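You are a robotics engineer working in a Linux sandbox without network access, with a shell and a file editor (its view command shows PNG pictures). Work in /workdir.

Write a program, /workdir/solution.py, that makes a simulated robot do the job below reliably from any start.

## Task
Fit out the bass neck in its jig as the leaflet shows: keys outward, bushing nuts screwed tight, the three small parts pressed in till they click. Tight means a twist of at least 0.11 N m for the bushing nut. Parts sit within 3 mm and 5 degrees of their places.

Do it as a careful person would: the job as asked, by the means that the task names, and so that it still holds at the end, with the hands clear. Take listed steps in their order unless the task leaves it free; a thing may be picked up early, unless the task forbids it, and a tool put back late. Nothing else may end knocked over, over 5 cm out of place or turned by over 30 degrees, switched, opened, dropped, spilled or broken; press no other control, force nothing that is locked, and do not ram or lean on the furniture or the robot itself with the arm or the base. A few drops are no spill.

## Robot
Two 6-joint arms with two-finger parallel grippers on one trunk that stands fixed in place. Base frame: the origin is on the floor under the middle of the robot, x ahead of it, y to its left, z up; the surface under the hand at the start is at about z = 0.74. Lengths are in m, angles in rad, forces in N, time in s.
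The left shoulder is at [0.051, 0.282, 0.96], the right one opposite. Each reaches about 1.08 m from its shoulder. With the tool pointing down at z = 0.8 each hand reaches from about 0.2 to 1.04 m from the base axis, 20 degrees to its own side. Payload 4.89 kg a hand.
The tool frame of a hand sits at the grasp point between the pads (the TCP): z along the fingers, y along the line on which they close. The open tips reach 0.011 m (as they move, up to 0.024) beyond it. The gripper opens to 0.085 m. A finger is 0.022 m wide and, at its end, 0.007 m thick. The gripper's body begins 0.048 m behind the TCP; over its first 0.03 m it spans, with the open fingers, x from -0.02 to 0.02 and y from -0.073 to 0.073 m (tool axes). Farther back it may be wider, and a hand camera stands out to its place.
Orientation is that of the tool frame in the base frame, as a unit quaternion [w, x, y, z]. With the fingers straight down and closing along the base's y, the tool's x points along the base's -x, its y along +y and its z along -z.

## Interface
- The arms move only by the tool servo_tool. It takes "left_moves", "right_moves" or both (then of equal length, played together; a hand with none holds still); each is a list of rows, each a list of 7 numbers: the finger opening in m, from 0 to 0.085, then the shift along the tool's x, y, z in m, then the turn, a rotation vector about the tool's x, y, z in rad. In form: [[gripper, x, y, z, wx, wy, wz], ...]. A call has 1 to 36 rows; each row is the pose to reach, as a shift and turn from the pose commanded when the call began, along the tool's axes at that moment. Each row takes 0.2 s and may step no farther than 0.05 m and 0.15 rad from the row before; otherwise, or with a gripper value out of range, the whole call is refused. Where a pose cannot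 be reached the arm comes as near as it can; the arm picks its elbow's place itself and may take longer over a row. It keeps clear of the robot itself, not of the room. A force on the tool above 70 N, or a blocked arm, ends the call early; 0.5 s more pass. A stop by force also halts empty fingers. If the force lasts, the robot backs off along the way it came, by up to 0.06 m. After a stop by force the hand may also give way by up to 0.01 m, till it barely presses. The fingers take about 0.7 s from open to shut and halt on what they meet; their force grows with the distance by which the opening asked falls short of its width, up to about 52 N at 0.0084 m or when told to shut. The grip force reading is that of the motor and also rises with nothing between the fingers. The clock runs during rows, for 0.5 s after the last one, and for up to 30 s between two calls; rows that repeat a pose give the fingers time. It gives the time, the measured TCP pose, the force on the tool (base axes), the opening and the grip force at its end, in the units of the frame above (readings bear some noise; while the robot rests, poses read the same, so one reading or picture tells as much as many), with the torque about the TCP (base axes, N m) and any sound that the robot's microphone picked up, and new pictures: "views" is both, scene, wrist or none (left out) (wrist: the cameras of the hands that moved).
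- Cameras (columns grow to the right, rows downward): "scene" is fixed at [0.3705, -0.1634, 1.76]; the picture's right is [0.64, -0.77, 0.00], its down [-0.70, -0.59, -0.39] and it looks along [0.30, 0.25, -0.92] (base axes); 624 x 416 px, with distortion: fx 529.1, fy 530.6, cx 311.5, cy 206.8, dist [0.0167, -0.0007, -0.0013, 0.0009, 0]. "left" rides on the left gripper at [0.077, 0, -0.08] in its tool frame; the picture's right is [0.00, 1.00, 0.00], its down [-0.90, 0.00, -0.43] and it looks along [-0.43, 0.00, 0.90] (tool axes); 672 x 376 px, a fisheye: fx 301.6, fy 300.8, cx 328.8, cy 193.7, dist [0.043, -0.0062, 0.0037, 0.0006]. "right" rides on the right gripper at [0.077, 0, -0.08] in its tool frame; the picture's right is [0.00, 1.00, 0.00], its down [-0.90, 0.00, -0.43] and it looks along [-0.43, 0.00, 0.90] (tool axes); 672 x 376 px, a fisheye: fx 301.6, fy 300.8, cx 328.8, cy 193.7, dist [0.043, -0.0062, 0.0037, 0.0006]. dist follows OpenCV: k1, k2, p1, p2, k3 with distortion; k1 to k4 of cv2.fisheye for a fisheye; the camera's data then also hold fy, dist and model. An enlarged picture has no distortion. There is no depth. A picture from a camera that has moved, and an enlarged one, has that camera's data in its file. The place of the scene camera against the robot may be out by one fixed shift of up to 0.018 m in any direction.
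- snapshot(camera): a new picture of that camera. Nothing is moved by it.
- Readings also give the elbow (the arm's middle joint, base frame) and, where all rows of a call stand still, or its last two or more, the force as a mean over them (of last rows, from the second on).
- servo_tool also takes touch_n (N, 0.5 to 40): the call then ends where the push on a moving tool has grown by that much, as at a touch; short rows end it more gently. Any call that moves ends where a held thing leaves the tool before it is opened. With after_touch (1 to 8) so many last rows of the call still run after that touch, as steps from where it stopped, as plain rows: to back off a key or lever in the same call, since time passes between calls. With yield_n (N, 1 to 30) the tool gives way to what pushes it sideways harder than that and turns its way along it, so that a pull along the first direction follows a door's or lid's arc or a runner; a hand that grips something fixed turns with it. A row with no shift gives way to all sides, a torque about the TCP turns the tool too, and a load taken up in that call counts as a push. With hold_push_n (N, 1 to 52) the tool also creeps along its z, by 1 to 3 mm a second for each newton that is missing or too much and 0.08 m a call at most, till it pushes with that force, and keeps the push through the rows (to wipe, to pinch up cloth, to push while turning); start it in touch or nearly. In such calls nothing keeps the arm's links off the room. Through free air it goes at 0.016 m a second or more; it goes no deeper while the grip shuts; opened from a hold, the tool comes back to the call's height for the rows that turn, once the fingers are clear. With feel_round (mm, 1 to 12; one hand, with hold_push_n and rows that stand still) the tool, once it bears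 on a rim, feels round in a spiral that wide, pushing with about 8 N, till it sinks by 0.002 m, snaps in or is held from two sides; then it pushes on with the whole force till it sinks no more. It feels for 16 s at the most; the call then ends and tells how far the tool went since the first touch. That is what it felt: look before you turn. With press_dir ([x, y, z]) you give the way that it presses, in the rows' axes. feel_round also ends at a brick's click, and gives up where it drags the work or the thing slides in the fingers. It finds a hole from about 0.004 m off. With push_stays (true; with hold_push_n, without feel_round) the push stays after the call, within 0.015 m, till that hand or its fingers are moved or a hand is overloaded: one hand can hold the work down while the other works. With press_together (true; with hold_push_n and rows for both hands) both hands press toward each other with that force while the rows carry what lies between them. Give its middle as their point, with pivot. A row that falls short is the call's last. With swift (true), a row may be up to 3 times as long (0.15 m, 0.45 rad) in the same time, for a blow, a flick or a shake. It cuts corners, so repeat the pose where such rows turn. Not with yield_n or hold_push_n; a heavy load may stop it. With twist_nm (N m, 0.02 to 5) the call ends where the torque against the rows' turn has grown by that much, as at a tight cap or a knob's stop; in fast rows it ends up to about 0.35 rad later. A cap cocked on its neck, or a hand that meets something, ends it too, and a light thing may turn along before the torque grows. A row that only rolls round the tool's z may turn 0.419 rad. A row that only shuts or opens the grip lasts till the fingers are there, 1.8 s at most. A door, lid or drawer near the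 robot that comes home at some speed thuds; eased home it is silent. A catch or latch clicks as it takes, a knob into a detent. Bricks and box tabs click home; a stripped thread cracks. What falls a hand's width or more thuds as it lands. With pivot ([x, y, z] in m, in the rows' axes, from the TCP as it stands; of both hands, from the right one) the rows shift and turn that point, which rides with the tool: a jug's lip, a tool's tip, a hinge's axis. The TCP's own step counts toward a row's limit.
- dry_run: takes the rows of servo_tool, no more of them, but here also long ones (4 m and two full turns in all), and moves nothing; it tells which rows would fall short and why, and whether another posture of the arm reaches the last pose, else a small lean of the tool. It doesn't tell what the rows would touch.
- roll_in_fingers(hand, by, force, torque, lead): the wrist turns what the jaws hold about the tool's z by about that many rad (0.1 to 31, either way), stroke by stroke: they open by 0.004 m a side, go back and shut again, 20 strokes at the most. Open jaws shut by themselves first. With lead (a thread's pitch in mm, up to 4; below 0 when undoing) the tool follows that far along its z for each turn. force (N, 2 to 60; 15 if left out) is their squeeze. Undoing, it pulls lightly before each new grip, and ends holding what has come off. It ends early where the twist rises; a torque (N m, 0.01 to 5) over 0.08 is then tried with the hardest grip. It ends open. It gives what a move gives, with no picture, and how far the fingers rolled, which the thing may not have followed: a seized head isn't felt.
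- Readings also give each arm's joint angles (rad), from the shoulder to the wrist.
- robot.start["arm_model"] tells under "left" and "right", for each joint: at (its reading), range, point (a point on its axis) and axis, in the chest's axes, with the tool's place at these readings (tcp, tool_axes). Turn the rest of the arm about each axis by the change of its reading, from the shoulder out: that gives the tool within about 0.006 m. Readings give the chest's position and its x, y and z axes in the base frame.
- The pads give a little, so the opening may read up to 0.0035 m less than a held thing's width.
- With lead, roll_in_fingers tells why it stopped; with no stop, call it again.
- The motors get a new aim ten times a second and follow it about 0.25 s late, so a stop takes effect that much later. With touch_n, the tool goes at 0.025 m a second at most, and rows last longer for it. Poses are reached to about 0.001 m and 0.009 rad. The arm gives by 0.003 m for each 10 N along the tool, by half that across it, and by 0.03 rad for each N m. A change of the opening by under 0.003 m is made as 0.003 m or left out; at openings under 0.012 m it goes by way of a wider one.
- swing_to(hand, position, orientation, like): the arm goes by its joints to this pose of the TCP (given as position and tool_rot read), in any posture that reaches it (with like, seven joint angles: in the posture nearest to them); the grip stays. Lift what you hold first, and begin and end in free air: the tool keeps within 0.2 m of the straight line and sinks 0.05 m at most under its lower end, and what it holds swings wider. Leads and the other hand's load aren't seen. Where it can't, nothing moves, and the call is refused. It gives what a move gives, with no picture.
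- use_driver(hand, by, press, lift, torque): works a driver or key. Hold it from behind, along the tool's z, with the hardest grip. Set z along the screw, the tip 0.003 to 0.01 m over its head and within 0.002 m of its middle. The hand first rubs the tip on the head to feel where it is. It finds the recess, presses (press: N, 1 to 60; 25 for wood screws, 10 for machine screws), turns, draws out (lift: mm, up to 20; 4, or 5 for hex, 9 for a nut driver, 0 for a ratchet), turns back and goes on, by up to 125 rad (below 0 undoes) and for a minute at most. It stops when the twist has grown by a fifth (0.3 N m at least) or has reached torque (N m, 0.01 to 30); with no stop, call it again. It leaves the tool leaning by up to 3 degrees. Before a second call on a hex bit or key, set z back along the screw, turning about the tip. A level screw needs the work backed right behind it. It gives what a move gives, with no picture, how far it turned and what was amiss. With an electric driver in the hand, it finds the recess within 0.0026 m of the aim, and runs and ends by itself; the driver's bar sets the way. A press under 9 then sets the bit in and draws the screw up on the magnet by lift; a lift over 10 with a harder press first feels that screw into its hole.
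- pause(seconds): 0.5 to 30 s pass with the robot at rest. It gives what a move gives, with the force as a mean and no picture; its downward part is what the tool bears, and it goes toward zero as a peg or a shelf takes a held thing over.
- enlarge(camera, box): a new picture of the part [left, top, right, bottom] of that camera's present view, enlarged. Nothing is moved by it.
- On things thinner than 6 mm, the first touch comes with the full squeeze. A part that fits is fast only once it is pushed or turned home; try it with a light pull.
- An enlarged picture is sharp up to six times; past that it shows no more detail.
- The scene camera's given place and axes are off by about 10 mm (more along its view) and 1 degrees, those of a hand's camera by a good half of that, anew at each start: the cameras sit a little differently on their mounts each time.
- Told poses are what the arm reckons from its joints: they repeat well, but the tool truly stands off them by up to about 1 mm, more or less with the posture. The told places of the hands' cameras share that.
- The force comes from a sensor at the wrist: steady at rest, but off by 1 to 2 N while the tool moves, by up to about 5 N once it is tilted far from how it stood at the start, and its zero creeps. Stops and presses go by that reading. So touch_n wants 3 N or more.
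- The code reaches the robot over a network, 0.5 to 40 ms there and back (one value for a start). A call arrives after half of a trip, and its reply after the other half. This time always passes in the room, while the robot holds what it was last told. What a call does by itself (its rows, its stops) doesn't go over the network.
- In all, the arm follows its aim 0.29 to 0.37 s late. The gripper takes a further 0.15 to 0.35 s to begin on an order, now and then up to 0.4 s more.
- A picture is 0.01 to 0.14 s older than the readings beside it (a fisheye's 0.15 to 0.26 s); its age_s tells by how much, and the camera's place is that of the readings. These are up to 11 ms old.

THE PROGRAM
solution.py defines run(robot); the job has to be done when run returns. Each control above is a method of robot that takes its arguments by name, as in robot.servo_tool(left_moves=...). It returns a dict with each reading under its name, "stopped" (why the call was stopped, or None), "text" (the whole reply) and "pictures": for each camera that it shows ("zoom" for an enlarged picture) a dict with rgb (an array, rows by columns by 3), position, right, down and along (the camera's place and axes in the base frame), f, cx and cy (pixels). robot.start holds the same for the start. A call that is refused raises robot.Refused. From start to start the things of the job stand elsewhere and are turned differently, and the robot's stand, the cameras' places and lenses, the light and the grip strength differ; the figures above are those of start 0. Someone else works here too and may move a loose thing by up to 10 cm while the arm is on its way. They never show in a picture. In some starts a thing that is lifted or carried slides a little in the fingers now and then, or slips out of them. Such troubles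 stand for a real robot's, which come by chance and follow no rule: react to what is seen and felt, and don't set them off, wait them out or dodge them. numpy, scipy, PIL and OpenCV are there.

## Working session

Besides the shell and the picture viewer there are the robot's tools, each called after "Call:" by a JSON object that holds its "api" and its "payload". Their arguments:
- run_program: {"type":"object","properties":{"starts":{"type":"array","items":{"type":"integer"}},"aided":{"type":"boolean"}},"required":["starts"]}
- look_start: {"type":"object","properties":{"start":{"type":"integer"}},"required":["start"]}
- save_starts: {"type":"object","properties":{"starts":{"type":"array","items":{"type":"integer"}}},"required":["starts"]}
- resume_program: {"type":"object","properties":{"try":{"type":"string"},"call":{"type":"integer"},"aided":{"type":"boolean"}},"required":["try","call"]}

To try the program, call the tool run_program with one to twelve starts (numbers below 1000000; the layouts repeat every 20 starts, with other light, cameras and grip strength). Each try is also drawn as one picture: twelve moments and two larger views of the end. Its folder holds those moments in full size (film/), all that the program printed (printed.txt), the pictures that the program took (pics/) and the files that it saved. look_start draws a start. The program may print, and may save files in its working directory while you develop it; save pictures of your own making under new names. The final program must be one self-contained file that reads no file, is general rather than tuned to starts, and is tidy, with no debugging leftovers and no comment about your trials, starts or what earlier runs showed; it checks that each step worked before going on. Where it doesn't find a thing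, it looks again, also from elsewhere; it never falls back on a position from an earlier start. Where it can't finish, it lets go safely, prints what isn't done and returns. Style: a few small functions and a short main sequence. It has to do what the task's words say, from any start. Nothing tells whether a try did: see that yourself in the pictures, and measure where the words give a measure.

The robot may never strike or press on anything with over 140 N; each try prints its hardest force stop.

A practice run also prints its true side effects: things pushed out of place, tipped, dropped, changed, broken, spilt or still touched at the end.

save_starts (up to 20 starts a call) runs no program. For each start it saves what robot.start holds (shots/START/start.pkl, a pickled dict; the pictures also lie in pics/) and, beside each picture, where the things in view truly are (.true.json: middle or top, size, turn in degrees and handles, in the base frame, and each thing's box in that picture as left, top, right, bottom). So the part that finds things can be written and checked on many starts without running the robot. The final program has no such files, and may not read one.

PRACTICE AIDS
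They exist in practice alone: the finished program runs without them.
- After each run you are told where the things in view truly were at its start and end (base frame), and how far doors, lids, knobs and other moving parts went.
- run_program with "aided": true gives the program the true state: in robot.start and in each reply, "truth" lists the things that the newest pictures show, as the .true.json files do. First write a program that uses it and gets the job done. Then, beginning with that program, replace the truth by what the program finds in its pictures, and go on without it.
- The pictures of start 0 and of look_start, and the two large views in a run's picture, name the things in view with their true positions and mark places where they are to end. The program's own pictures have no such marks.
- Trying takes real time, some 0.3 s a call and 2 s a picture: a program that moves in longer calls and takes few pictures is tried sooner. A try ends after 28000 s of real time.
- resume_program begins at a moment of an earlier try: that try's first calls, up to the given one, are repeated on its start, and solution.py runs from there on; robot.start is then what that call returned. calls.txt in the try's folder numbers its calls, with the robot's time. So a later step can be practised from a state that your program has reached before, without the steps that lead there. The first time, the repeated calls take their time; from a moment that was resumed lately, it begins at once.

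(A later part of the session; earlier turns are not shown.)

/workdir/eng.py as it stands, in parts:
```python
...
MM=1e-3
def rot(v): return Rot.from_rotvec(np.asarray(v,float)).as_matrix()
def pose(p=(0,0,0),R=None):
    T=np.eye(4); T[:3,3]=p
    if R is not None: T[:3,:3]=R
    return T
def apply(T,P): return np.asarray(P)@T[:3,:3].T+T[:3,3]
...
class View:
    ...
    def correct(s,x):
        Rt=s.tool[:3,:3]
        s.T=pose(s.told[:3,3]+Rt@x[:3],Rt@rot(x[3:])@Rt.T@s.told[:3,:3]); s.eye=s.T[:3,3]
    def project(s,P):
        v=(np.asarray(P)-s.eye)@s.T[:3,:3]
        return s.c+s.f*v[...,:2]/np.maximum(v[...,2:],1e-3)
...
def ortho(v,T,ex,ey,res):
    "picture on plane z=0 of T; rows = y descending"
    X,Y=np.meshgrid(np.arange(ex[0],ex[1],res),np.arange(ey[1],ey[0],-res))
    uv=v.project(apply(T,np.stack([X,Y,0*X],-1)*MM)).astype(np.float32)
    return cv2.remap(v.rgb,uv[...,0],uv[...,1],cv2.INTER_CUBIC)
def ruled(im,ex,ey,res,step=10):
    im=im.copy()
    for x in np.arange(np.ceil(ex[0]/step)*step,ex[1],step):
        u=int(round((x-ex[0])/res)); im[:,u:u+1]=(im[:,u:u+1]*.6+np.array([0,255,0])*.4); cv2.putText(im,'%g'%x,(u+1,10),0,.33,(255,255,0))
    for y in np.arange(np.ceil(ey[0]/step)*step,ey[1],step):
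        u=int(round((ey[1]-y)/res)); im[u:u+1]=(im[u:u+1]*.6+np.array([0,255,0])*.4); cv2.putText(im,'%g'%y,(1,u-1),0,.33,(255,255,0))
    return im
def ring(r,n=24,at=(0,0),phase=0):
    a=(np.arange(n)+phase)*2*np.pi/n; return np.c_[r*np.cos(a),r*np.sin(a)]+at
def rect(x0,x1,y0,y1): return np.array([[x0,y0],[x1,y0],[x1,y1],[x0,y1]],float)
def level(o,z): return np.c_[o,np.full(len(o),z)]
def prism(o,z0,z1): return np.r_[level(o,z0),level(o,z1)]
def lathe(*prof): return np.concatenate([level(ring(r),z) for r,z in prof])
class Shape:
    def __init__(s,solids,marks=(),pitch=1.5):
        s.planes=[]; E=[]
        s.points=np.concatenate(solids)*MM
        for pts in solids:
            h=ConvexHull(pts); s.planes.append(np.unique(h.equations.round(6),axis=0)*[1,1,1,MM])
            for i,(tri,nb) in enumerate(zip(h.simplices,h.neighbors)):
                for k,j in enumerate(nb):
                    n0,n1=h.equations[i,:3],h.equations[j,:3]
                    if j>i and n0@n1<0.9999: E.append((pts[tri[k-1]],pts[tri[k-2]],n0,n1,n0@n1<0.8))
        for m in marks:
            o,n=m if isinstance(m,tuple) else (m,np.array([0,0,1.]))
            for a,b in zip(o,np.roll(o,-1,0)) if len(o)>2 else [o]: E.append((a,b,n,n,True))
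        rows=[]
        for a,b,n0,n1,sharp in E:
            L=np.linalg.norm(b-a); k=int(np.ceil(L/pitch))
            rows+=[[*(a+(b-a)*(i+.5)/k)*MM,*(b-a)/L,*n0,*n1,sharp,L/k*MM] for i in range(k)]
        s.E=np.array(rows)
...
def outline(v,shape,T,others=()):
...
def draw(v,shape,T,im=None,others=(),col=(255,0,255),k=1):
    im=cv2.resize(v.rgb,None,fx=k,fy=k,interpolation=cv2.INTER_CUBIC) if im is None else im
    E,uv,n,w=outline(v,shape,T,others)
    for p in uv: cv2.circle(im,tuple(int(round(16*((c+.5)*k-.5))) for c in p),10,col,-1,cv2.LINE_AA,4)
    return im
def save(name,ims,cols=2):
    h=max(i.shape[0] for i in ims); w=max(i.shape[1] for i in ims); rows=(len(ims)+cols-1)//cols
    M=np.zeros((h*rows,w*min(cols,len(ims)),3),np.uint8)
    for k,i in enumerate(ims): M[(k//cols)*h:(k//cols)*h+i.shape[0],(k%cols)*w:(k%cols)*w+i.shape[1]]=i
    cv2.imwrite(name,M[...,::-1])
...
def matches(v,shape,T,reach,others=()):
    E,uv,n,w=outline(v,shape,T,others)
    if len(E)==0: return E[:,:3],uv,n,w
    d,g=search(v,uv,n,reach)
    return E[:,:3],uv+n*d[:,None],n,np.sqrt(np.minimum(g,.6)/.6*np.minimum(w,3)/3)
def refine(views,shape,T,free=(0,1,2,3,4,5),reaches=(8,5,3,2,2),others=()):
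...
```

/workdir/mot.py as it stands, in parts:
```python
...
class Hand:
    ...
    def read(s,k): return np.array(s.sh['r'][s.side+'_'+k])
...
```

```bash
cd /workdir; d=$(ls -d runs/*|tail -1); echo $d; cut -c1-150 $d/printed.txt | head -60
```

```text
runs/005_start0
0 jig [ 0.3 -0.1 -0.   2.7  8.   3.6] [ 0.3 -0.2 -0.1  2.7  8.   3.6]
1 jig [ -0.   -0.1  -1.2  -1.2 -12.5  -4.3] [ -0.   -0.1  -1.1  -1.2 -12.5  -4.3]
2 jig [-0.2  0.8 -0.2 -3.4  2.2 -0.8] [-0.2  0.8 -0.2 -3.4  2.2 -0.8]
3 jig [-0.   0.2 -0.8  0.6  6.9 -1. ] [-0.   0.  -0.9  0.6  6.9 -1. ]
4 jig [-0.3 -0.3  0.3  5.3 -7.2 -2.8] [-0.3 -0.3  0.4  5.3 -7.2 -2.8]
5 jig [ 1.   0.5 -0.2 -7.4  5.   6.7] [ 1.   0.5 -0.2 -7.4  5.   6.7]
6 jig [ 0.5 -0.1  0.2  1.9 -1.9 -0.6] [ 0.5 -0.1  0.2  1.9 -1.9 -0.6]
7 jig [ 0.1  0.1 -0.2  0.6 -0.2 -2.4] [ 0.1  0.  -0.3  0.6 -0.2 -2.4]
8 jig [-0.5  0.4  0.3 -1.8  1.6  1.4] [-0.5  0.3  0.3 -1.8  1.6  1.4]
unreachable head 0 70
9 head [-0.2 -0.3 -0.1  4.3 -6.6 -1.1] [-0.1 -0.4 -0.1  4.3 -6.6 -1.1]
10 head [ 0.3  0.2 -0.3  1.   6.3  1.6] [ 0.3  0.2 -0.3  1.   6.3  1.6]
11 head [-0.5  0.2  0.1 -3.  -1.9 -0.1] [-0.5  0.2  0.1 -3.  -1.9 -0.1]
12 tuner [0.1 0.1 0.4 0.  3.5 0. ] [0.1 0.2 0.5 0.  3.5 0. ]
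13 tuner [ 0.9  0.  -0.3  2.  -4.4  0.3] [ 0.9  0.1 -0.3  2.  -4.4  0.3]
14 tuner [-0.5 -0.1 -0.1  0.6  0.6 -1.8] [-0.5 -0.1 -0.1  0.6  0.6 -1.8]
15 tuner [ 0.1 -0.1  0.4 -2.6  3.4  5.3] [ 0.  -0.1  0.4 -2.6  3.4  5.3]
16 nut [ 0.6 -0.2 -0.3  1.3 -3.  -8.1] [ 0.6 -0.2 -0.3  1.3 -3.  -8.1]
17 nut [-0.3  0.2  0.5 -2.2 -1.8 -1.4] [-0.3  0.2  0.5 -2.2 -1.8 -1.4]
18 nut [ 0.3 -0.4 -0.4 -2.4  4.   8.3] [ 0.3 -0.4 -0.4 -2.4  4.   8.3]
19 cover [-0.6  0.5 -0.6 -2.4 -1.  -3.8] [-0.6  0.5 -0.6 -2.4 -1.  -3.8]
20 cover [ 0.  -0.5  0.6  8.  -1.9  3.1] [-0.1 -0.5  0.6  8.5 -2.1  1.3]
21 cover [-0.1  0.5 -0.  -2.8  0.6 -1.7] [-0.1  0.5 -0.  -2.8  0.6 -1.7]
22 ret [-0.6  0.   0.  -4.2  1.  -1.6] [-0.6  0.1 -0.1 -4.2  1.  -1.6]
23 ret [ 0.6  0.   0.4  0.4 -0.9 -1.1] [ 0.6  0.   0.4  0.4 -0.9 -1.1]
24 ret [ 0.3 -0.3 -0.7  2.8  0.1  4.6] [ 0.3 -0.3 -0.8  2.8  0.1  4.6]
25 bone [ 0.5 -0.6  0.4 -4.2  1.  -1.6] [ 0.5 -0.5  0.3 -4.2  1.  -1.6]
26 bone [-0.2  0.1 -0.1  8.5 -2.1  1.3] [-0.3  0.1 -0.1  8.5 -2.1  1.3]
27 bone [-0.1 -0.   0.6 -5.1  2.2 -4.5] [-0.1 -0.   0.5 -5.1  2.2 -4.5]
STOP stopped in row 17 (left hand): the force on the tool changed by as much as was asked; the commanded pose now lies on the row's line, as far along
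touch 0.085 0.085 [0.4503 0.2    0.7509] [-0.2 -0.4  0.6]
STOP stopped in row 7 (left hand): the force on the tool changed by as much as was asked; the commanded pose now lies on the row's line, as far along 
touch 0.06 0.0605 [0.4496 0.2    0.7589] [-0.7 -0.2  0.6]
STOP stopped in row 4 (left hand): the force on the tool changed by as much as was asked; the commanded pose now lies on the row's line, as far along 
touch 0.04 0.0406 [0.4503 0.1999 0.7623] [-0.2 -0.2  0.1]
STOP stopped in row 20 (left hand): the force on the tool changed by as much as was asked; the commanded pose now lies on the row's line, as far along
touch 0.02 0.0203 [0.4502 0.1995 0.7642] [-0.4 -0.6  0.3]
STOP stopped in row 3 (left hand): the force on the tool changed by as much as was asked; the commanded pose now lies on the row's line, as far along 
touch 0.0 0.0 [0.4505 0.1997 0.7638] [-0.3 -0.2  0.5]
fine [-0.5 -0.2  0.1 -2.9 -4.9  2.8]
fine [0.4 0.2 0.1 3.9 1.  4.7]
fine [-0.3 -0.1  0.2  3.9  1.  -7.4]
fine [-0.4  0.   0.2 -2.9 -4.9  4.7]
fine [ 0.7 -0.2 -0.3 -2.9  3.4 -3. ]
step 0.0002 [-0.0872 -0.0483  0.1003] [ 0.6 -0.2 -0.2 -2.9  3.4 -3. ]
step 0.0005 [0.7332 0.7446 0.3975] [ 1.6 -0.5  0.2 -2.9  3.4 -3. ]
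step -0.0003 [0. 0. 0.] [ 1.6 -0.5  0.2 -2.9  3.4 -3. ]
step 0.001 [1.1982 0.5266 0.8927] [ 2.9 -0.4  1.1 -3.4  5.3  7.1]
32 jig [ 0.6  0.3  0.2  0.3 -0.5 -2. ] [ 0.5  0.3  0.1  0.3 -0.5 -2. ]
33 jig [ 0.5 -0.5  0.  -2.   0.7 -4. ] [ 0.5 -0.6 -0.1 -2.   2.7 -4. ]
34 jig [ 0.2  0.5  0.3 -2.6 -4.5  9.9] [ 0.1  0.5  0.3 -2.6 -4.5  9.9]
35 jig [ 0.3 -0.1  0.1  5.2  0.  -5.1] [ 0.3 -0.1  0.   5.2  0.  -5.1]
36 jig [-0.1 -0.4  0.4  1.   0.6 -0.8] [-0.1 -0.4  0.4  1.   0.6 -0.8]
37 jig [-0.   0.3 -0.2  0.3  2.3 -1.2] [-0.   0.3 -0.2  0.3  2.3 -1.2]
38 heel [0.7 0.  0.6 0.5 1.7 4. ] [ 0.7 -0.1  0.6  0.5  1.7  4. ]
39 heel [ 0.3  0.3 -0.4  0.4 -4.6 -2. ] [ 0.3  0.3 -0.4  0.4 -4.6 -2. ]
40 heel [-0.2  0.1  0.3 -1.6  5.3 -0.3] [-0.2  0.1  0.3 -1.6  5.3 -0.3]
41 heel [ 0.5 -0.2  0.4  4.2 -4.1  3.8] [ 0.5 -0.2  0.4  4.2 -4.1  3.8]
42 heel [-0.6  0.5 -0.2 -6.4 -4.3 -2.3] [-0.6  0.5 -0.2 -6.4 -4.3 -2.3]
43 heel [ 0.  -0.7  1.  -2.   1.9  0.1] [ 0.  -0.7  0.9 -2.   1.9  0.1]
```

```bash
cd /workdir; python3 - <<'EOF'
s=open('eng.py').read()
s=s.replace("def __init__(s,solids,marks=(),pitch=1.5):\n        s.planes=[]; E=[]\n        s.points=np.concatenate(solids)*MM\n        for pts in solids:\n            h=ConvexHull(pts); s.planes.append(np.unique(h.equations.round(6),axis=0)*[1,1,1,MM])\n",
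"def __init__(s,solids,marks=(),blocks=(),pitch=1.5):\n        s.planes=[np.unique(ConvexHull(p).equations.round(6),axis=0)*[1,1,1,MM] for p in [*solids,*blocks]]; E=[]\n        s.points=np.concatenate([*solids,*blocks])*MM\n        for pts in solids:\n            h=ConvexHull(pts)\n")
open('eng.py','w').write(s)
EOF
cat > t2.py <<'EOF'
from eng import *
import pickle
np.set_printoptions(suppress=True,precision=3)
P=pickle.load(open('runs/005_start0/pics.pkl','rb'))
V=[View(q,q['tool']) for q in P]
def plate(a=62.5,b=92,px=26,py=25,h=13.5,t=6):
    pk=[rect(sx*px-h,sx*px+h,sy*py-h,sy*py+h) for sx in(-1,1) for sy in (-1,1)]
    blocks=[prism(rect(x0,x1,-b,b),-t,0) for x0,x1 in((-a,-px-h),(-px+h,px-h),(px+h,a))]+[prism(rect(-a,a,y0,y1),-t,0) for y0,y1 in((-b,-py-h),(-py+h,py-h),(py+h,b))]
    return Shape([],[level(o,z) for o in pk+[rect(-a,a,-b,b)] for z in(0,-t)],blocks+[prism(rect(-a,a,-b,b),-24,-t)],pitch=3)
S=plate()
idx=[i for i,q in enumerate(P) if q['tag']=='jig']
T0=pose([0.7136,0.1505,0.764],rot([0,0,-np.pi/2-.008]))
x=np.r_[np.zeros(4),-5.3,-4.2,-2,.5,.1,-.6,np.zeros(6),62.5,92,26,25,13.5,0,6,0,0]
sc=[MM,MM,MM,.01,.01,.01]
def blue(rgb):
    r=rgb.astype(float); return (r[...,2]-r[...,0])/(r.sum(2)+30)>.12
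Ts={}
for i in idx:
    v=V[i]; wb=np.median(v.rgb[:200].reshape(-1,3),0); o=blue(ortho(v,T0,(-110,110),(-130,130),1)/wb*100).astype(np.float32)
    t=np.ones((184,126),np.float32)
    for sx in(-1,1):
        for sy in(-1,1): t[92+sy*25-13:92+sy*25+13,63+sx*26-13:63+sx*26+13]=-1
    r=cv2.matchTemplate(o,t,cv2.TM_CCORR); y,xx=np.unravel_index(r.argmax(),r.shape)
    T=T0@pose([(xx+63-110)*MM,(130-y-92)*MM,0])
    T=refine([v],S,T,(0,1,5),(10,6,4)); Ts[i]=refine([v],S,T,reaches=(6,5,4,3,2))
M={i:matches(V[i],S,Ts[i],2) for i in idx}
def warp(Pm,d):
    Q=Pm/MM; Q=Q.copy(); out=(abs(Q[:,0])>50)|(abs(Q[:,1])>50)
    c=np.sign(Q[:,:2])*[26,25]
    Q[out,:2]=Q[out,:2]*[d[0]/62.5,d[1]/92]+[d[5],0]
    Q[~out,:2]=((Q[:,:2]-c)*d[4]/13.5+np.sign(Q[:,:2])*d[2:4])[~out]
    Q[:,2]*=d[6]/6
    return Q*MM
def jig(x): return pose(T0[:3,3]+x[:3]*MM,rot([0,0,x[3]*.01])@T0[:3,:3])
def res(x,show=False):
    T=jig(x); out=[]
    for i in idx:
        k=4 if P[i]['side']=='left' else 10
        V[i].correct(x[k:k+6]*sc); Pm,uv,n,w=M[i]; V[i].f=P[i]['f']*(1+FF*.01*x[23+(k>4)])
        r=((V[i].project(apply(T,warp(Pm,x[16:])))-uv)*n).sum(1); out.append(r*w)
        if show: print(i,P[i]['side'],'med',np.median(abs(r)).round(2),'shift px',np.linalg.lstsq(n[abs(r)<2],r[abs(r)<2],rcond=None)[0].round(2))
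    return np.concatenate(out)
FF=0
x=least_squares(res,x).x
for reach in (5,3,2,1.5):
    x=least_squares(res,x,loss='cauchy',f_scale=.5).x; res(x)
    M={i:matches(V[i],S,jig(x),reach) for i in idx}
x=least_squares(res,x,loss='cauchy',f_scale=.5).x
print(jig(x)[:3,3],x[3],x[4:10],x[10:16],x[16:]); res(x,True)
pickle.dump((jig(x),{'left':x[4:10]*sc,'right':x[10:16]*sc}),open('tmp/cal0.pkl','wb'))
save('tmp/m.png',[cv2.resize(draw(V[i],S,jig(x),k=2)[200:1100,200:1100],None,fx=.7,fy=.7,interpolation=cv2.INTER_AREA) for i in (1,34)])
FF=1;x=least_squares(res,x,loss='cauchy',f_scale=.5).x
print(jig(x)[:3,3],x[3],x[4:10],x[10:16],x[16:])
EOF
python3 t2.py
```

```text
[0.714 0.151 0.764] 0.2794359099382648 [-7.317 -4.212  1.809  0.535  0.178 -0.927] [12.287  0.315 -3.715 -0.21  -0.075 -0.189] [62.408 91.983 26.064 25.063 13.558 -0.343  5.775  0.     0.   ]
0 left med 0.73 shift px [-0.75 -0.07]
1 left med 0.18 shift px [0.39 0.02]
2 left med 0.15 shift px [ 0.19 -0.01]
3 left med 0.36 shift px [0.19 0.34]
4 left med 0.27 shift px [-0.48  0.09]
5 left med 0.14 shift px [-0.11 -0.07]
6 left med 0.34 shift px [-0.36 -0.33]
7 left med 0.14 shift px [0.15 0.08]
8 left med 0.17 shift px [0.28 0.09]
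32 right med 0.66 shift px [ 0.19 -0.45]
33 right med 0.51 shift px [ 0.04 -0.48]
34 right med 0.67 shift px [-0.06 -0.3 ]
35 right med 1.2 shift px [-0.44 -0.4 ]
36 right med 0.85 shift px [-0.42  0.02]
37 right med 0.35 shift px [ 0.3  -0.39]
[0.714 0.151 0.764] 0.2873426314253012 [-7.366 -4.22   1.877  0.537  0.179 -0.933] [12.641  0.313 -4.314 -0.207 -0.096 -0.196] [62.522 92.144 26.113 25.11  13.582 -0.344  5.791 -0.227  0.07 ]
```

View /workdir/tmp/m.png

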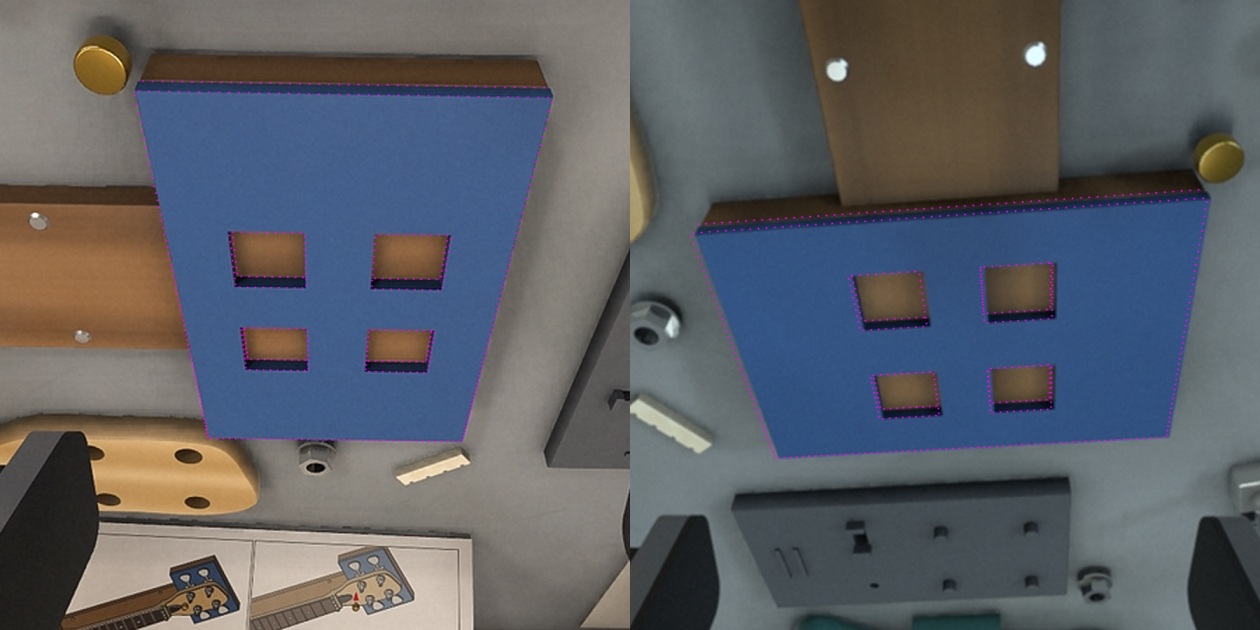

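```bash
cd /workdir; sed -e "s/if q\['tag'\]=='jig'\]/if q['tag']=='jig' and q['side']=='right']/" -e "s/^FF=0/FF=0\nfor i in idx: print(i,Ts[i][:3,3]*1000,Rot.from_matrix(Ts[i][:3,:3]@T0[:3,:3].T).as_rotvec()*1000)/" -e "s/tmp\/cal0.pkl/tmp\/cal0r.pkl/" -e "s/for i in (1,34)/for i in (35,34)/" -e "s/    return np.concatenate(out)/    return np.concatenate(out+[(x[16:23]-[62.4,92,26,25,13.55,-.35,5.9])*30])/" t2.py > t3.py; python3 t3.py
```

```text
32 [723.911 149.627 762.672] [ 1.723 -1.128 -0.023]
33 [723.062 149.732 759.565] [6.699 0.554 1.487]
34 [714.318 164.073 762.409] [-2.545 -2.146  1.077]
35 [703.634 161.072 759.193] [ 5.357 -4.659 -0.224]
36 [720.147 142.865 759.941] [ 6.716 -1.657  1.636]
37 [721.145 157.619 758.447] [-0.13  -0.06   0.785]
[0.711 0.151 0.763] 0.7335373757353018 [  39572.173  192935.069 -528003.538 -297570.037 -254193.976 -125142.153] [12.048  0.349 -3.251 -0.319 -0.175 -0.697] [62.398 91.84  26.007 25.004 13.426 -0.361  5.156  0.     0.   ]
32 right med 0.22 shift px [ 0.01 -0.31]
33 right med 0.2 shift px [ 0.02 -0.01]
34 right med 0.19 shift px [0.03 0.26]
35 right med 0.14 shift px [-0.02 -0.04]
36 right med 0.23 shift px [0.17 0.27]
37 right med 0.1 shift px [-0.11 -0.01]
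[0.711 0.151 0.763] 0.7357649691039296 [  637207.659  -526965.314   535842.251   389410.052 -2160920.427
 -1364392.753] [11.942  0.347 -3.09  -0.318 -0.164 -0.699] [62.398 91.839 26.008 25.004 13.426 -0.362  5.16   0.    -0.075]
```

```bash
cd /workdir; cat > ld0.py <<'EOF'
from eng import *
import pickle
np.set_printoptions(suppress=True,precision=3,linewidth=150)
P=pickle.load(open('runs/005_start0/pics.pkl','rb'))
J,cal=pickle.load(open('tmp/cal0.pkl','rb')); JR,calr=pickle.load(open('tmp/cal0r.pkl','rb')); cal['right']=calr['right']
V=[View(q,q['tool'],cal[q['side']]) for q in P]
def Rz(d): return rot([0,0,np.radians(d)])
def side(v,p):
    "vertical plane through p facing the camera"
    d=v.eye-p; d[2]=0; d/=np.linalg.norm(d); x=np.cross([0,0,1],d)
    return pose(p,np.c_[x,[0,0,1],d])
def show(v,T,ex,ey,res,step=5,gain=1.3): return ruled(np.clip(ortho(v,T,ex,ey,res)*gain,0,255).astype(np.uint8),ex,ey,res,step)
EOF
cat > t4.py <<'EOF'
from ld0 import *
Tt=pose([0.557,0.3,0.74],Rz(11))@pose([0,-.023,0])
ims=[show(V[12],Tt@pose([0,0,.013]),(-20,20),(-20,65),.13),show(V[12],Tt@pose([0,0,.009]),(-20,20),(-20,65),.13)]
a=np.concatenate(ims,1)
b=show(V[13],Tt@pose(R=np.c_[[0,-1,0],[0,0,1],[-1,0,0]]),(-62,22),(-20,65),.13)
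save('tmp/m.png',[a,b])
EOF
python3 t4.py
```

```text
(no output)
```

View /workdir/tmp/m.png

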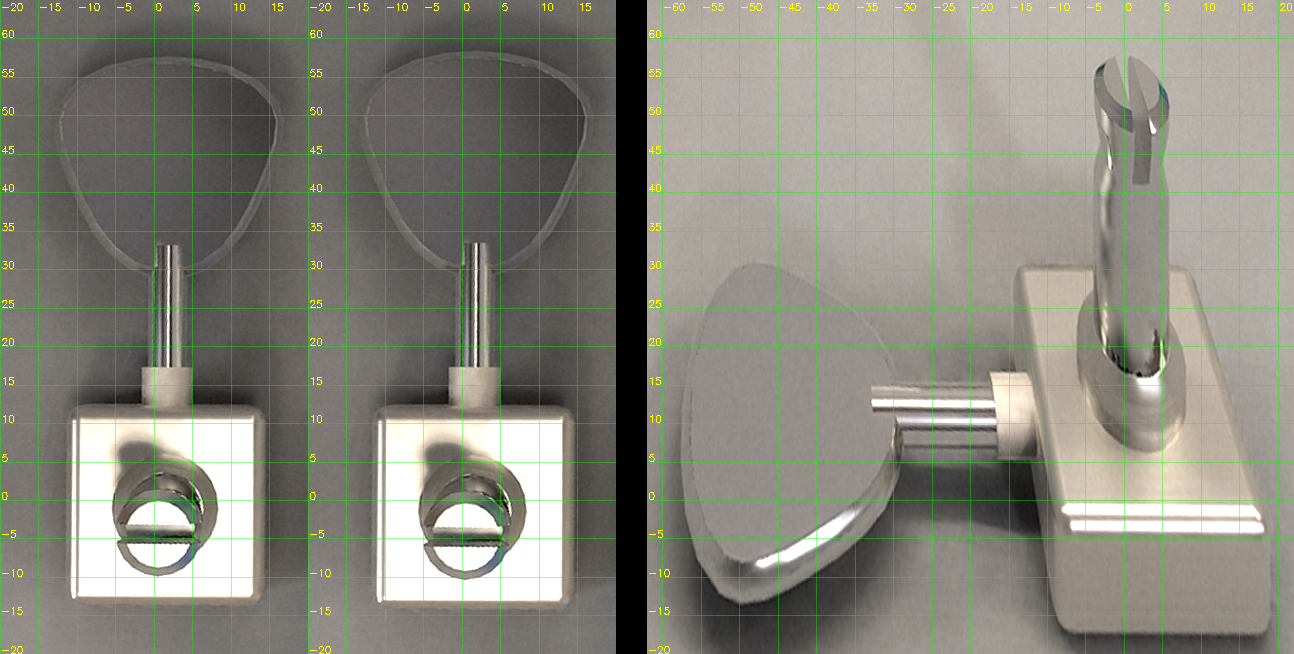

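```bash
cd /workdir; cat >> ld0.py <<'EOF'
from scipy.spatial import cKDTree
def dimfit(views,make,d0,T,free=(0,1,5),reaches=(10,6,4,3,3),prior=1.0):
    keys=list(d0); d=np.array([d0[k] for k in keys],float); start=d.copy(); free=list(free)
    mk=lambda d: make(**dict(zip(keys,d)))
    T=refine(views,mk(d),T,free,(20,14,10,6))
    for reach in reaches:
        S=mk(d); M=[matches(v,S,T,reach) for v in views]
        def mv(x):
            e=np.zeros(6); e[free]=x; return pose(T[:3,3]+e[:3]*MM,rot(e[3:]*.02)@T[:3,:3])
        r0=np.concatenate([((v.project(apply(T,m[0]))-m[1])*m[2]).sum(1) for v,m in zip(views,M)]); w=np.concatenate([m[3] for m in M]); cols=[]
        for j in range(len(free)):
            U=mv(np.eye(len(free))[j]*.01); cols.append((np.concatenate([((v.project(apply(U,m[0]))-m[1])*m[2]).sum(1) for v,m in zip(views,M)])-r0)/.01)
        for j in range(len(d)):
            S2=mk(d+np.eye(len(d))[j]*.02); tr=cKDTree(S2.E[:,:3]); c=[]
            for v,m in zip(views,M):
                Q=S2.E[tr.query(m[0])[1],:3]; Q=np.where(np.linalg.norm(Q-m[0],axis=1)[:,None]<.1*MM,Q,m[0])
                c.append(((v.project(apply(T,Q))-v.project(apply(T,m[0])))*m[2]).sum(1)/.02)
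            cols.append(np.concatenate(c))
        Jm=np.array(cols).T; nf=len(free)
        x=least_squares(lambda x:np.r_[(r0+Jm@x)*w,prior*(d+x[nf:]-start)],np.zeros(Jm.shape[1]),loss='cauchy',f_scale=reach/4).x
        T=mv(x[:nf]); d=d+x[nf:]
    print({k:round(float(a),2) for k,a in zip(keys,d)},T[:3,3]*1000,np.degrees(Rot.from_matrix(T[:3,:3]).as_euler('xyz')))
    return mk(d),T
def crop(v,S,T,size=420,margin=1.15):
    uv=v.project(apply(T,S.points)); c=(uv.min(0)+uv.max(0))/2; h=(uv.max(0)-uv.min(0)).max()/2*margin; k=size/2/h
    v2=__import__('copy').copy(v); A=np.array([[k,0,size/2-k*c[0]],[0,k,size/2-k*c[1]]])
    im=cv2.warpAffine(v.rgb,A,(size,size),flags=cv2.INTER_CUBIC); im=np.clip(im*1.25,0,255).astype(np.uint8)
    for p in outline(v,S,T)[1]: cv2.circle(im,tuple(int(16*a) for a in A@np.r_[p,1]),12,(255,0,255),-1,cv2.LINE_AA,4)
    return im
def rbox(h,z0,z1,r):
    a=np.linspace(0,np.pi/2,4); c=np.array([[np.cos(u)*np.cos(w),np.cos(u)*np.sin(w),np.sin(u)] for u in a for w in a])*r
    p=c+[h[0]-r,h[1]-r,(z1-z0)/2-r]
    return np.concatenate([p*[i,j,k] for i in(1,-1) for j in(1,-1) for k in(1,-1)])+[0,0,(z0+z1)/2]
EOF
cat > t4.py <<'EOF'
from ld0 import *
def tuner(h,H,rc,zc,zc2,rp,top,zk,tk,k1,k2,k3,k4,k5,k6,y0,y1,rs,rb,yb):
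    half=np.array([[3,y0],[k1,33],[k2,38],[k3,44],[k4,50],[k5,54.5],[k6,57.5],[3,y1]]); key=np.r_[half,half*[-1,1]]
    rod=lambda r,a,b: lathe((r,a),(r,b))[:,[0,2,1]]+[0,0,zk]
    return Shape([rbox((h,h),0,H,1.5),lathe((rc,H),(rc,zc),(rp,zc2)),lathe((rp,zc2),(rp,top-2),(rp-1.2,top)),prism(key,zk-tk,zk+tk),rod(rs,yb,y0),rod(rb,h,yb)],pitch=1.3)
d=dict(h=13,H=14,rc=6.7,zc=17,zc2=20,rp=4.75,top=53,zk=7,tk=2,k1=7,k2=10.6,k3=13.3,k4=14.4,k5=12.8,k6=8,y0=30.5,y1=58.8,rs=2.4,rb=3.25,yb=18)
vs=[V[i] for i in (12,13,14,15)]
S,T=dimfit(vs,tuner,d,pose([0.557,0.3,0.74],Rz(11))@pose([.0015,-.024,0]),free=(0,1,2,5))
ims=[crop(v,S,T) for v in vs]
def nut(rs,zs,rf,zf,rh,top,rb):
    return Shape([lathe((rs,0),(rs,zs)),lathe((rf,zs),(rf,zf)),prism(ring(rh,6),zf,top)],[level(ring(rb),top)],pitch=1.3)
vs=[V[i] for i in (16,17,18)]
S,T=dimfit(vs,nut,dict(rs=6.8,zs=5,rf=11,zf=6.5,rh=9.8,top=15.5,rb=5.2),pose([0.645,0.37,0.74],Rz(-40)),free=(0,1,2,5))
ims+=[crop(v,S,T) for v in vs]
save('tmp/m.png',ims,4)
EOF
python3 t4.py
```

```text
{'h': 12.94, 'H': 13.6, 'rc': 6.85, 'zc': 17.58, 'zc2': 20.21, 'rp': 4.72, 'top': 52.69, 'zk': 8.0, 'tk': 0.69, 'k1': 7.63, 'k2': 11.14, 'k3': 13.42, 'k4': 14.01, 'k5': 13.48, 'k6': 8.56, 'y0': 30.34, 'y1': 58.85, 'rs': 1.7, 'rb': 3.22, 'yb': 18.38} [563.073 276.413 740.111] [ 0.     0.    10.745]
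{'rs': 6.54, 'zs': 6.06, 'rf': 11.08, 'zf': 6.05, 'rh': 10.0, 'top': 15.65, 'rb': 5.12} [646.738 369.225 739.615] [  0.     0.   -45.59]
```

View /workdir/tmp/m.png

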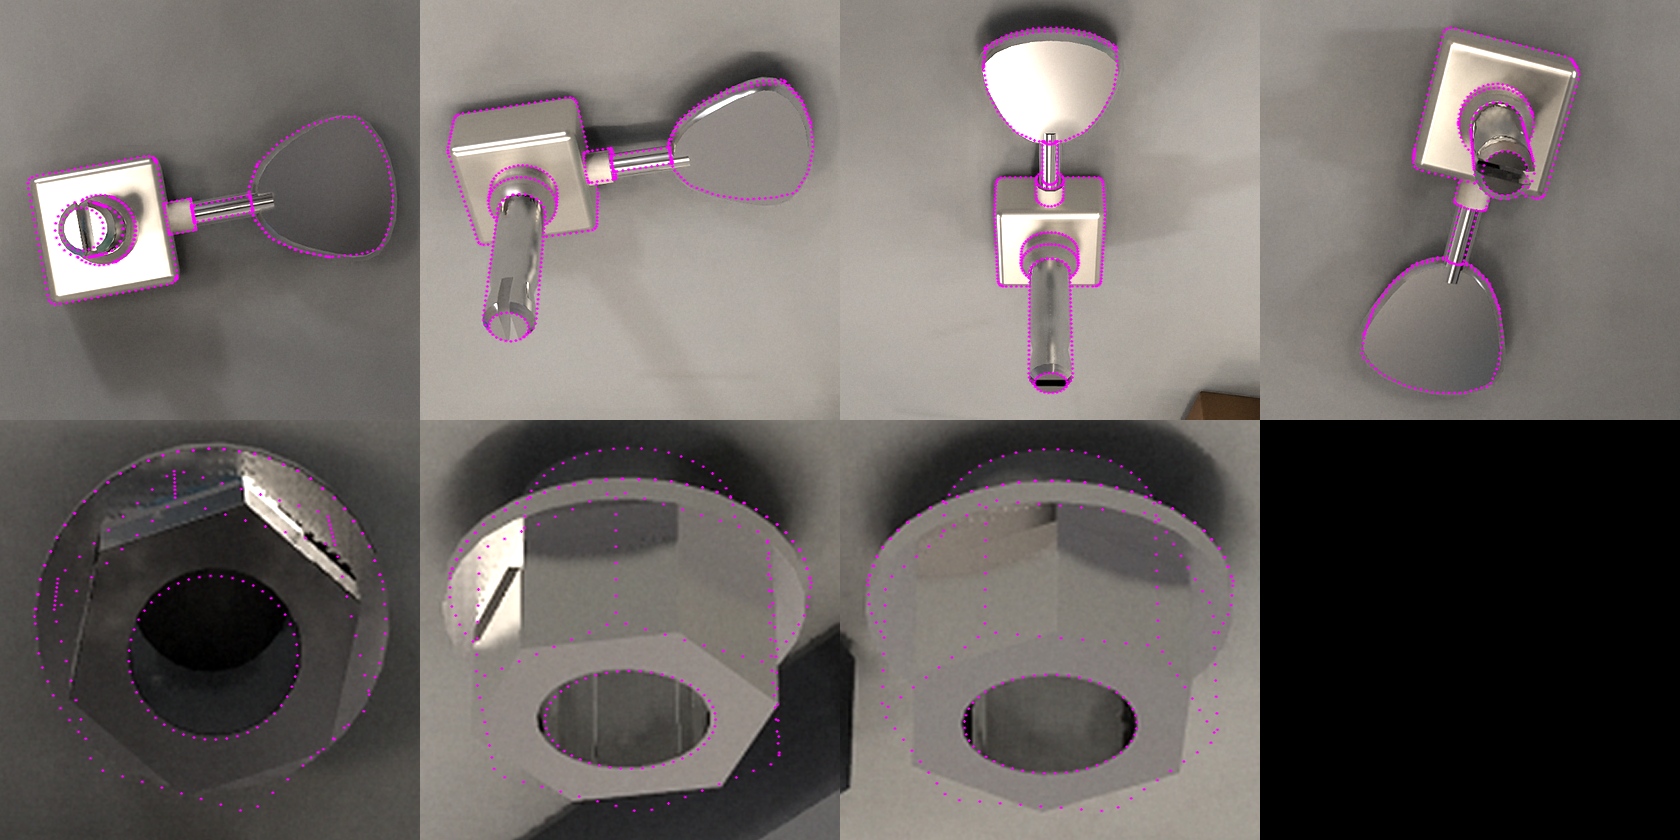

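```bash
cd /workdir; cat > t4.py <<'EOF'
from ld0 import *
def nut(rs,zs,rf,zf,rh,top,rb):
    return Shape([lathe((rs,0),(rs,zs)),lathe((rf,zs),(rf,zf)),prism(ring(rh,6,phase=.5),zf,top)],[level(ring(rb),top)],pitch=1.0)
vs=[V[i] for i in (16,17,18)]
S,T=dimfit(vs,nut,dict(rs=6.6,zs=5,rf=11,zf=6.5,rh=9.6,top=15.5,rb=5.2),pose([0.6467,0.3692,0.7396],Rz(-40)),free=(0,1,2,5),reaches=(5,4,3,3))
ims=[crop(v,S,T,340) for v in vs]
def ret(r1,z1,r2,z2,r3,top):
    return Shape([lathe((r1,0),(r1,z1)),lathe((r2,z1),(r2,z2)),lathe((r3,z2),(r3,top-.7),(r3-.7,top))],pitch=1.)
vs=[V[i] for i in (22,23,24)]
S,T=dimfit(vs,ret,dict(r1=2.4,z1=7,r2=5.5,z2=11,r3=8,top=19),pose([0.618,0.079,0.74]),free=(0,1,2))
ims+=[crop(v,S,T,340) for v in vs]
def bone(a,b,t):
    return Shape([rbox((a,b),0,t,.5)],pitch=1.)
vs=[V[i] for i in (25,26,27)]
S,T=dimfit(vs,bone,dict(a=5.5,b=21.5,t=6),pose([0.862,0.208,0.74],Rz(-142)),free=(0,1,2,5))
ims+=[crop(v,S,T,340) for v in vs]
a=show(V[25],T@pose([0,0,.006],Rz(90)),(-25,25),(-12,12),.074)
Tc=pose([0.499,0.157,0.748],Rz(-152))
b=show(V[19],Tc,(-25,25),(-13,13),.074)
ims+=[cv2.resize(V[i].rgb[150:520,150:520],(340,340)) for i in (19,20,21)]
save('tmp/m.png',ims,6); save('tmp/m2.png',[a,b])
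EOF
python3 t4.py
```

```text
{'rs': 6.86, 'zs': 4.89, 'rf': 10.89, 'zf': 5.55, 'rh': 9.28, 'top': 15.31, 'rb': 5.18} [646.328 369.227 740.07 ] [  0.      0.    -39.941]
{'r1': 2.35, 'z1': 7.02, 'r2': 5.95, 'z2': 11.01, 'r3': 7.94, 'top': 18.2} [618.609  77.881 740.719] [0. 0. 0.]
{'a': 5.32, 'b': 21.4, 't': 6.43} [862.294 206.833 739.501] [   0.       0.    -144.531]
```

View /workdir/tmp/m.png

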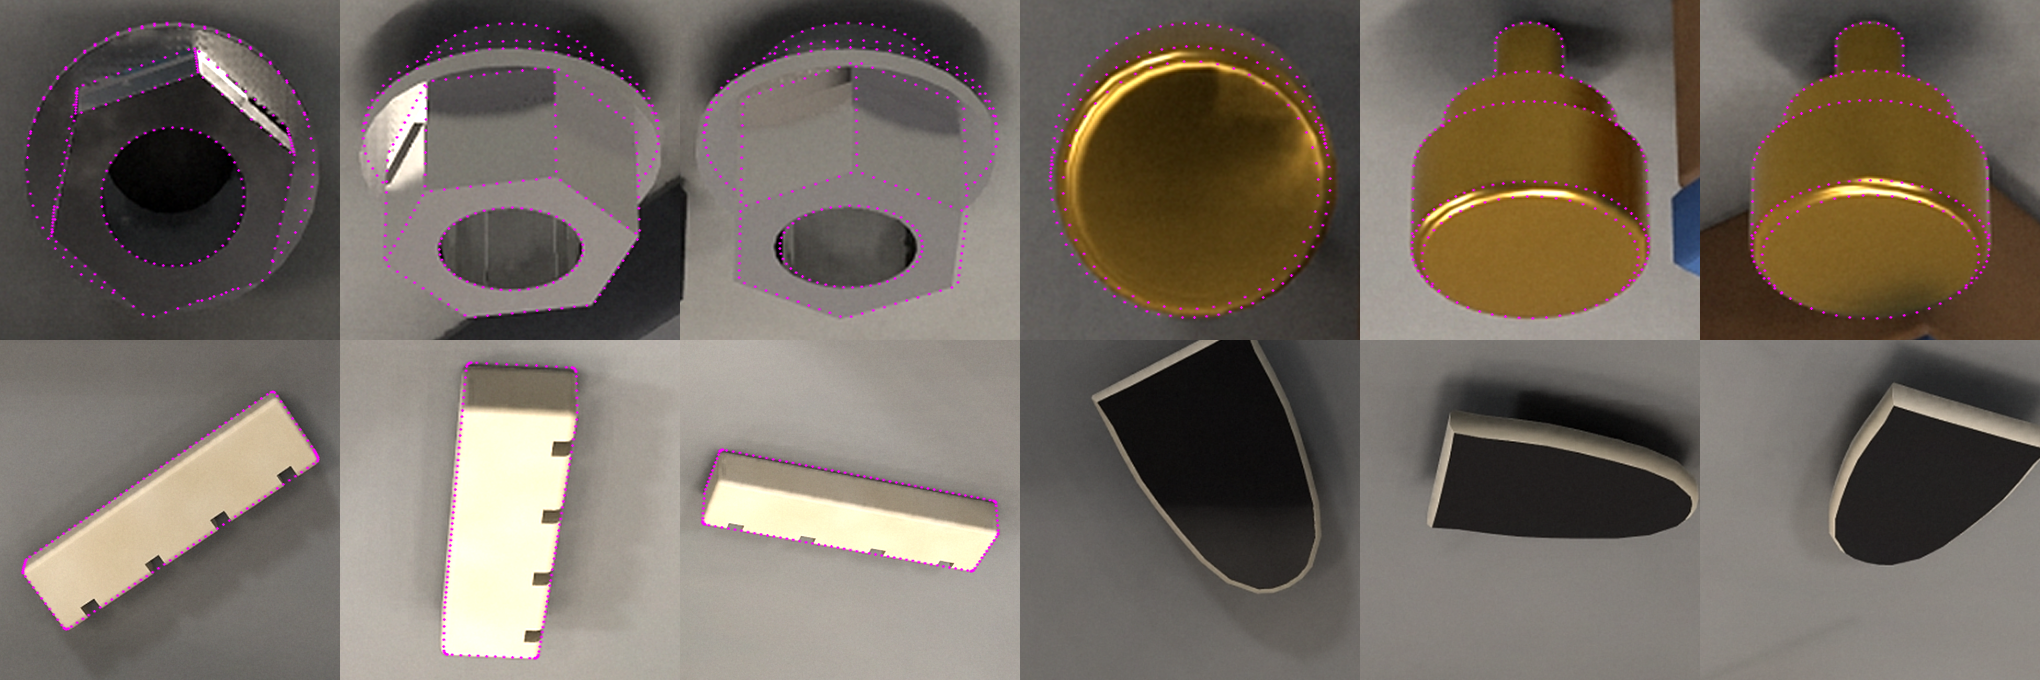

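View /workdir/tmp/m2.png

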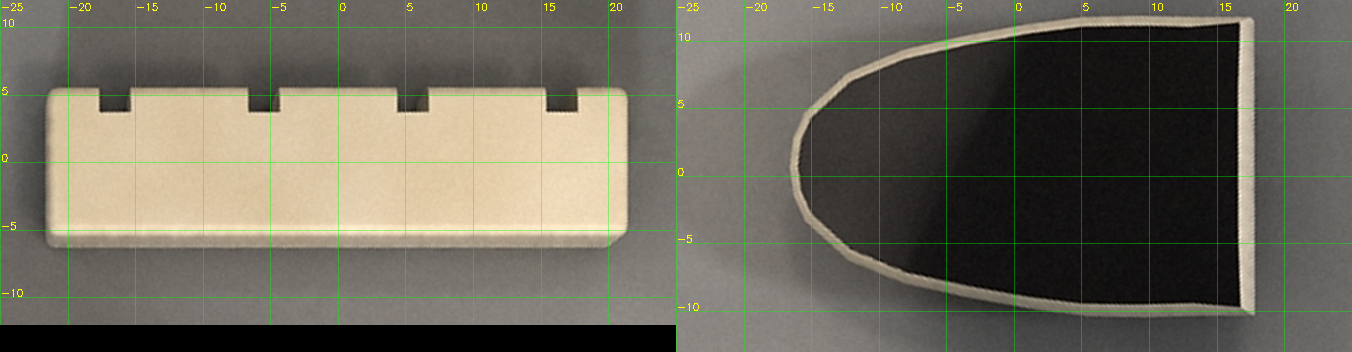

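```bash
cd /workdir; cat > t4.py <<'EOF'
from ld0 import *
N=pose([0.853,-0.144,0.74],Rz(-92))@pose([-.252+.058,0,0])
a=show(V[10],N@pose([0,0,.014]),(-65,135),(-48,48),.15,10,1)
b=show(V[9],N@pose([0,0,.014]),(-65,135),(-48,48),.15,10,1)
save('tmp/m.png',[a,b],1)
save('tmp/m2.png',[cv2.resize(V[i].rgb,(500,500),interpolation=cv2.INTER_AREA) for i in (38,39,40,41,42,44)],3)
EOF
python3 t4.py
```

```text
(no output)
```

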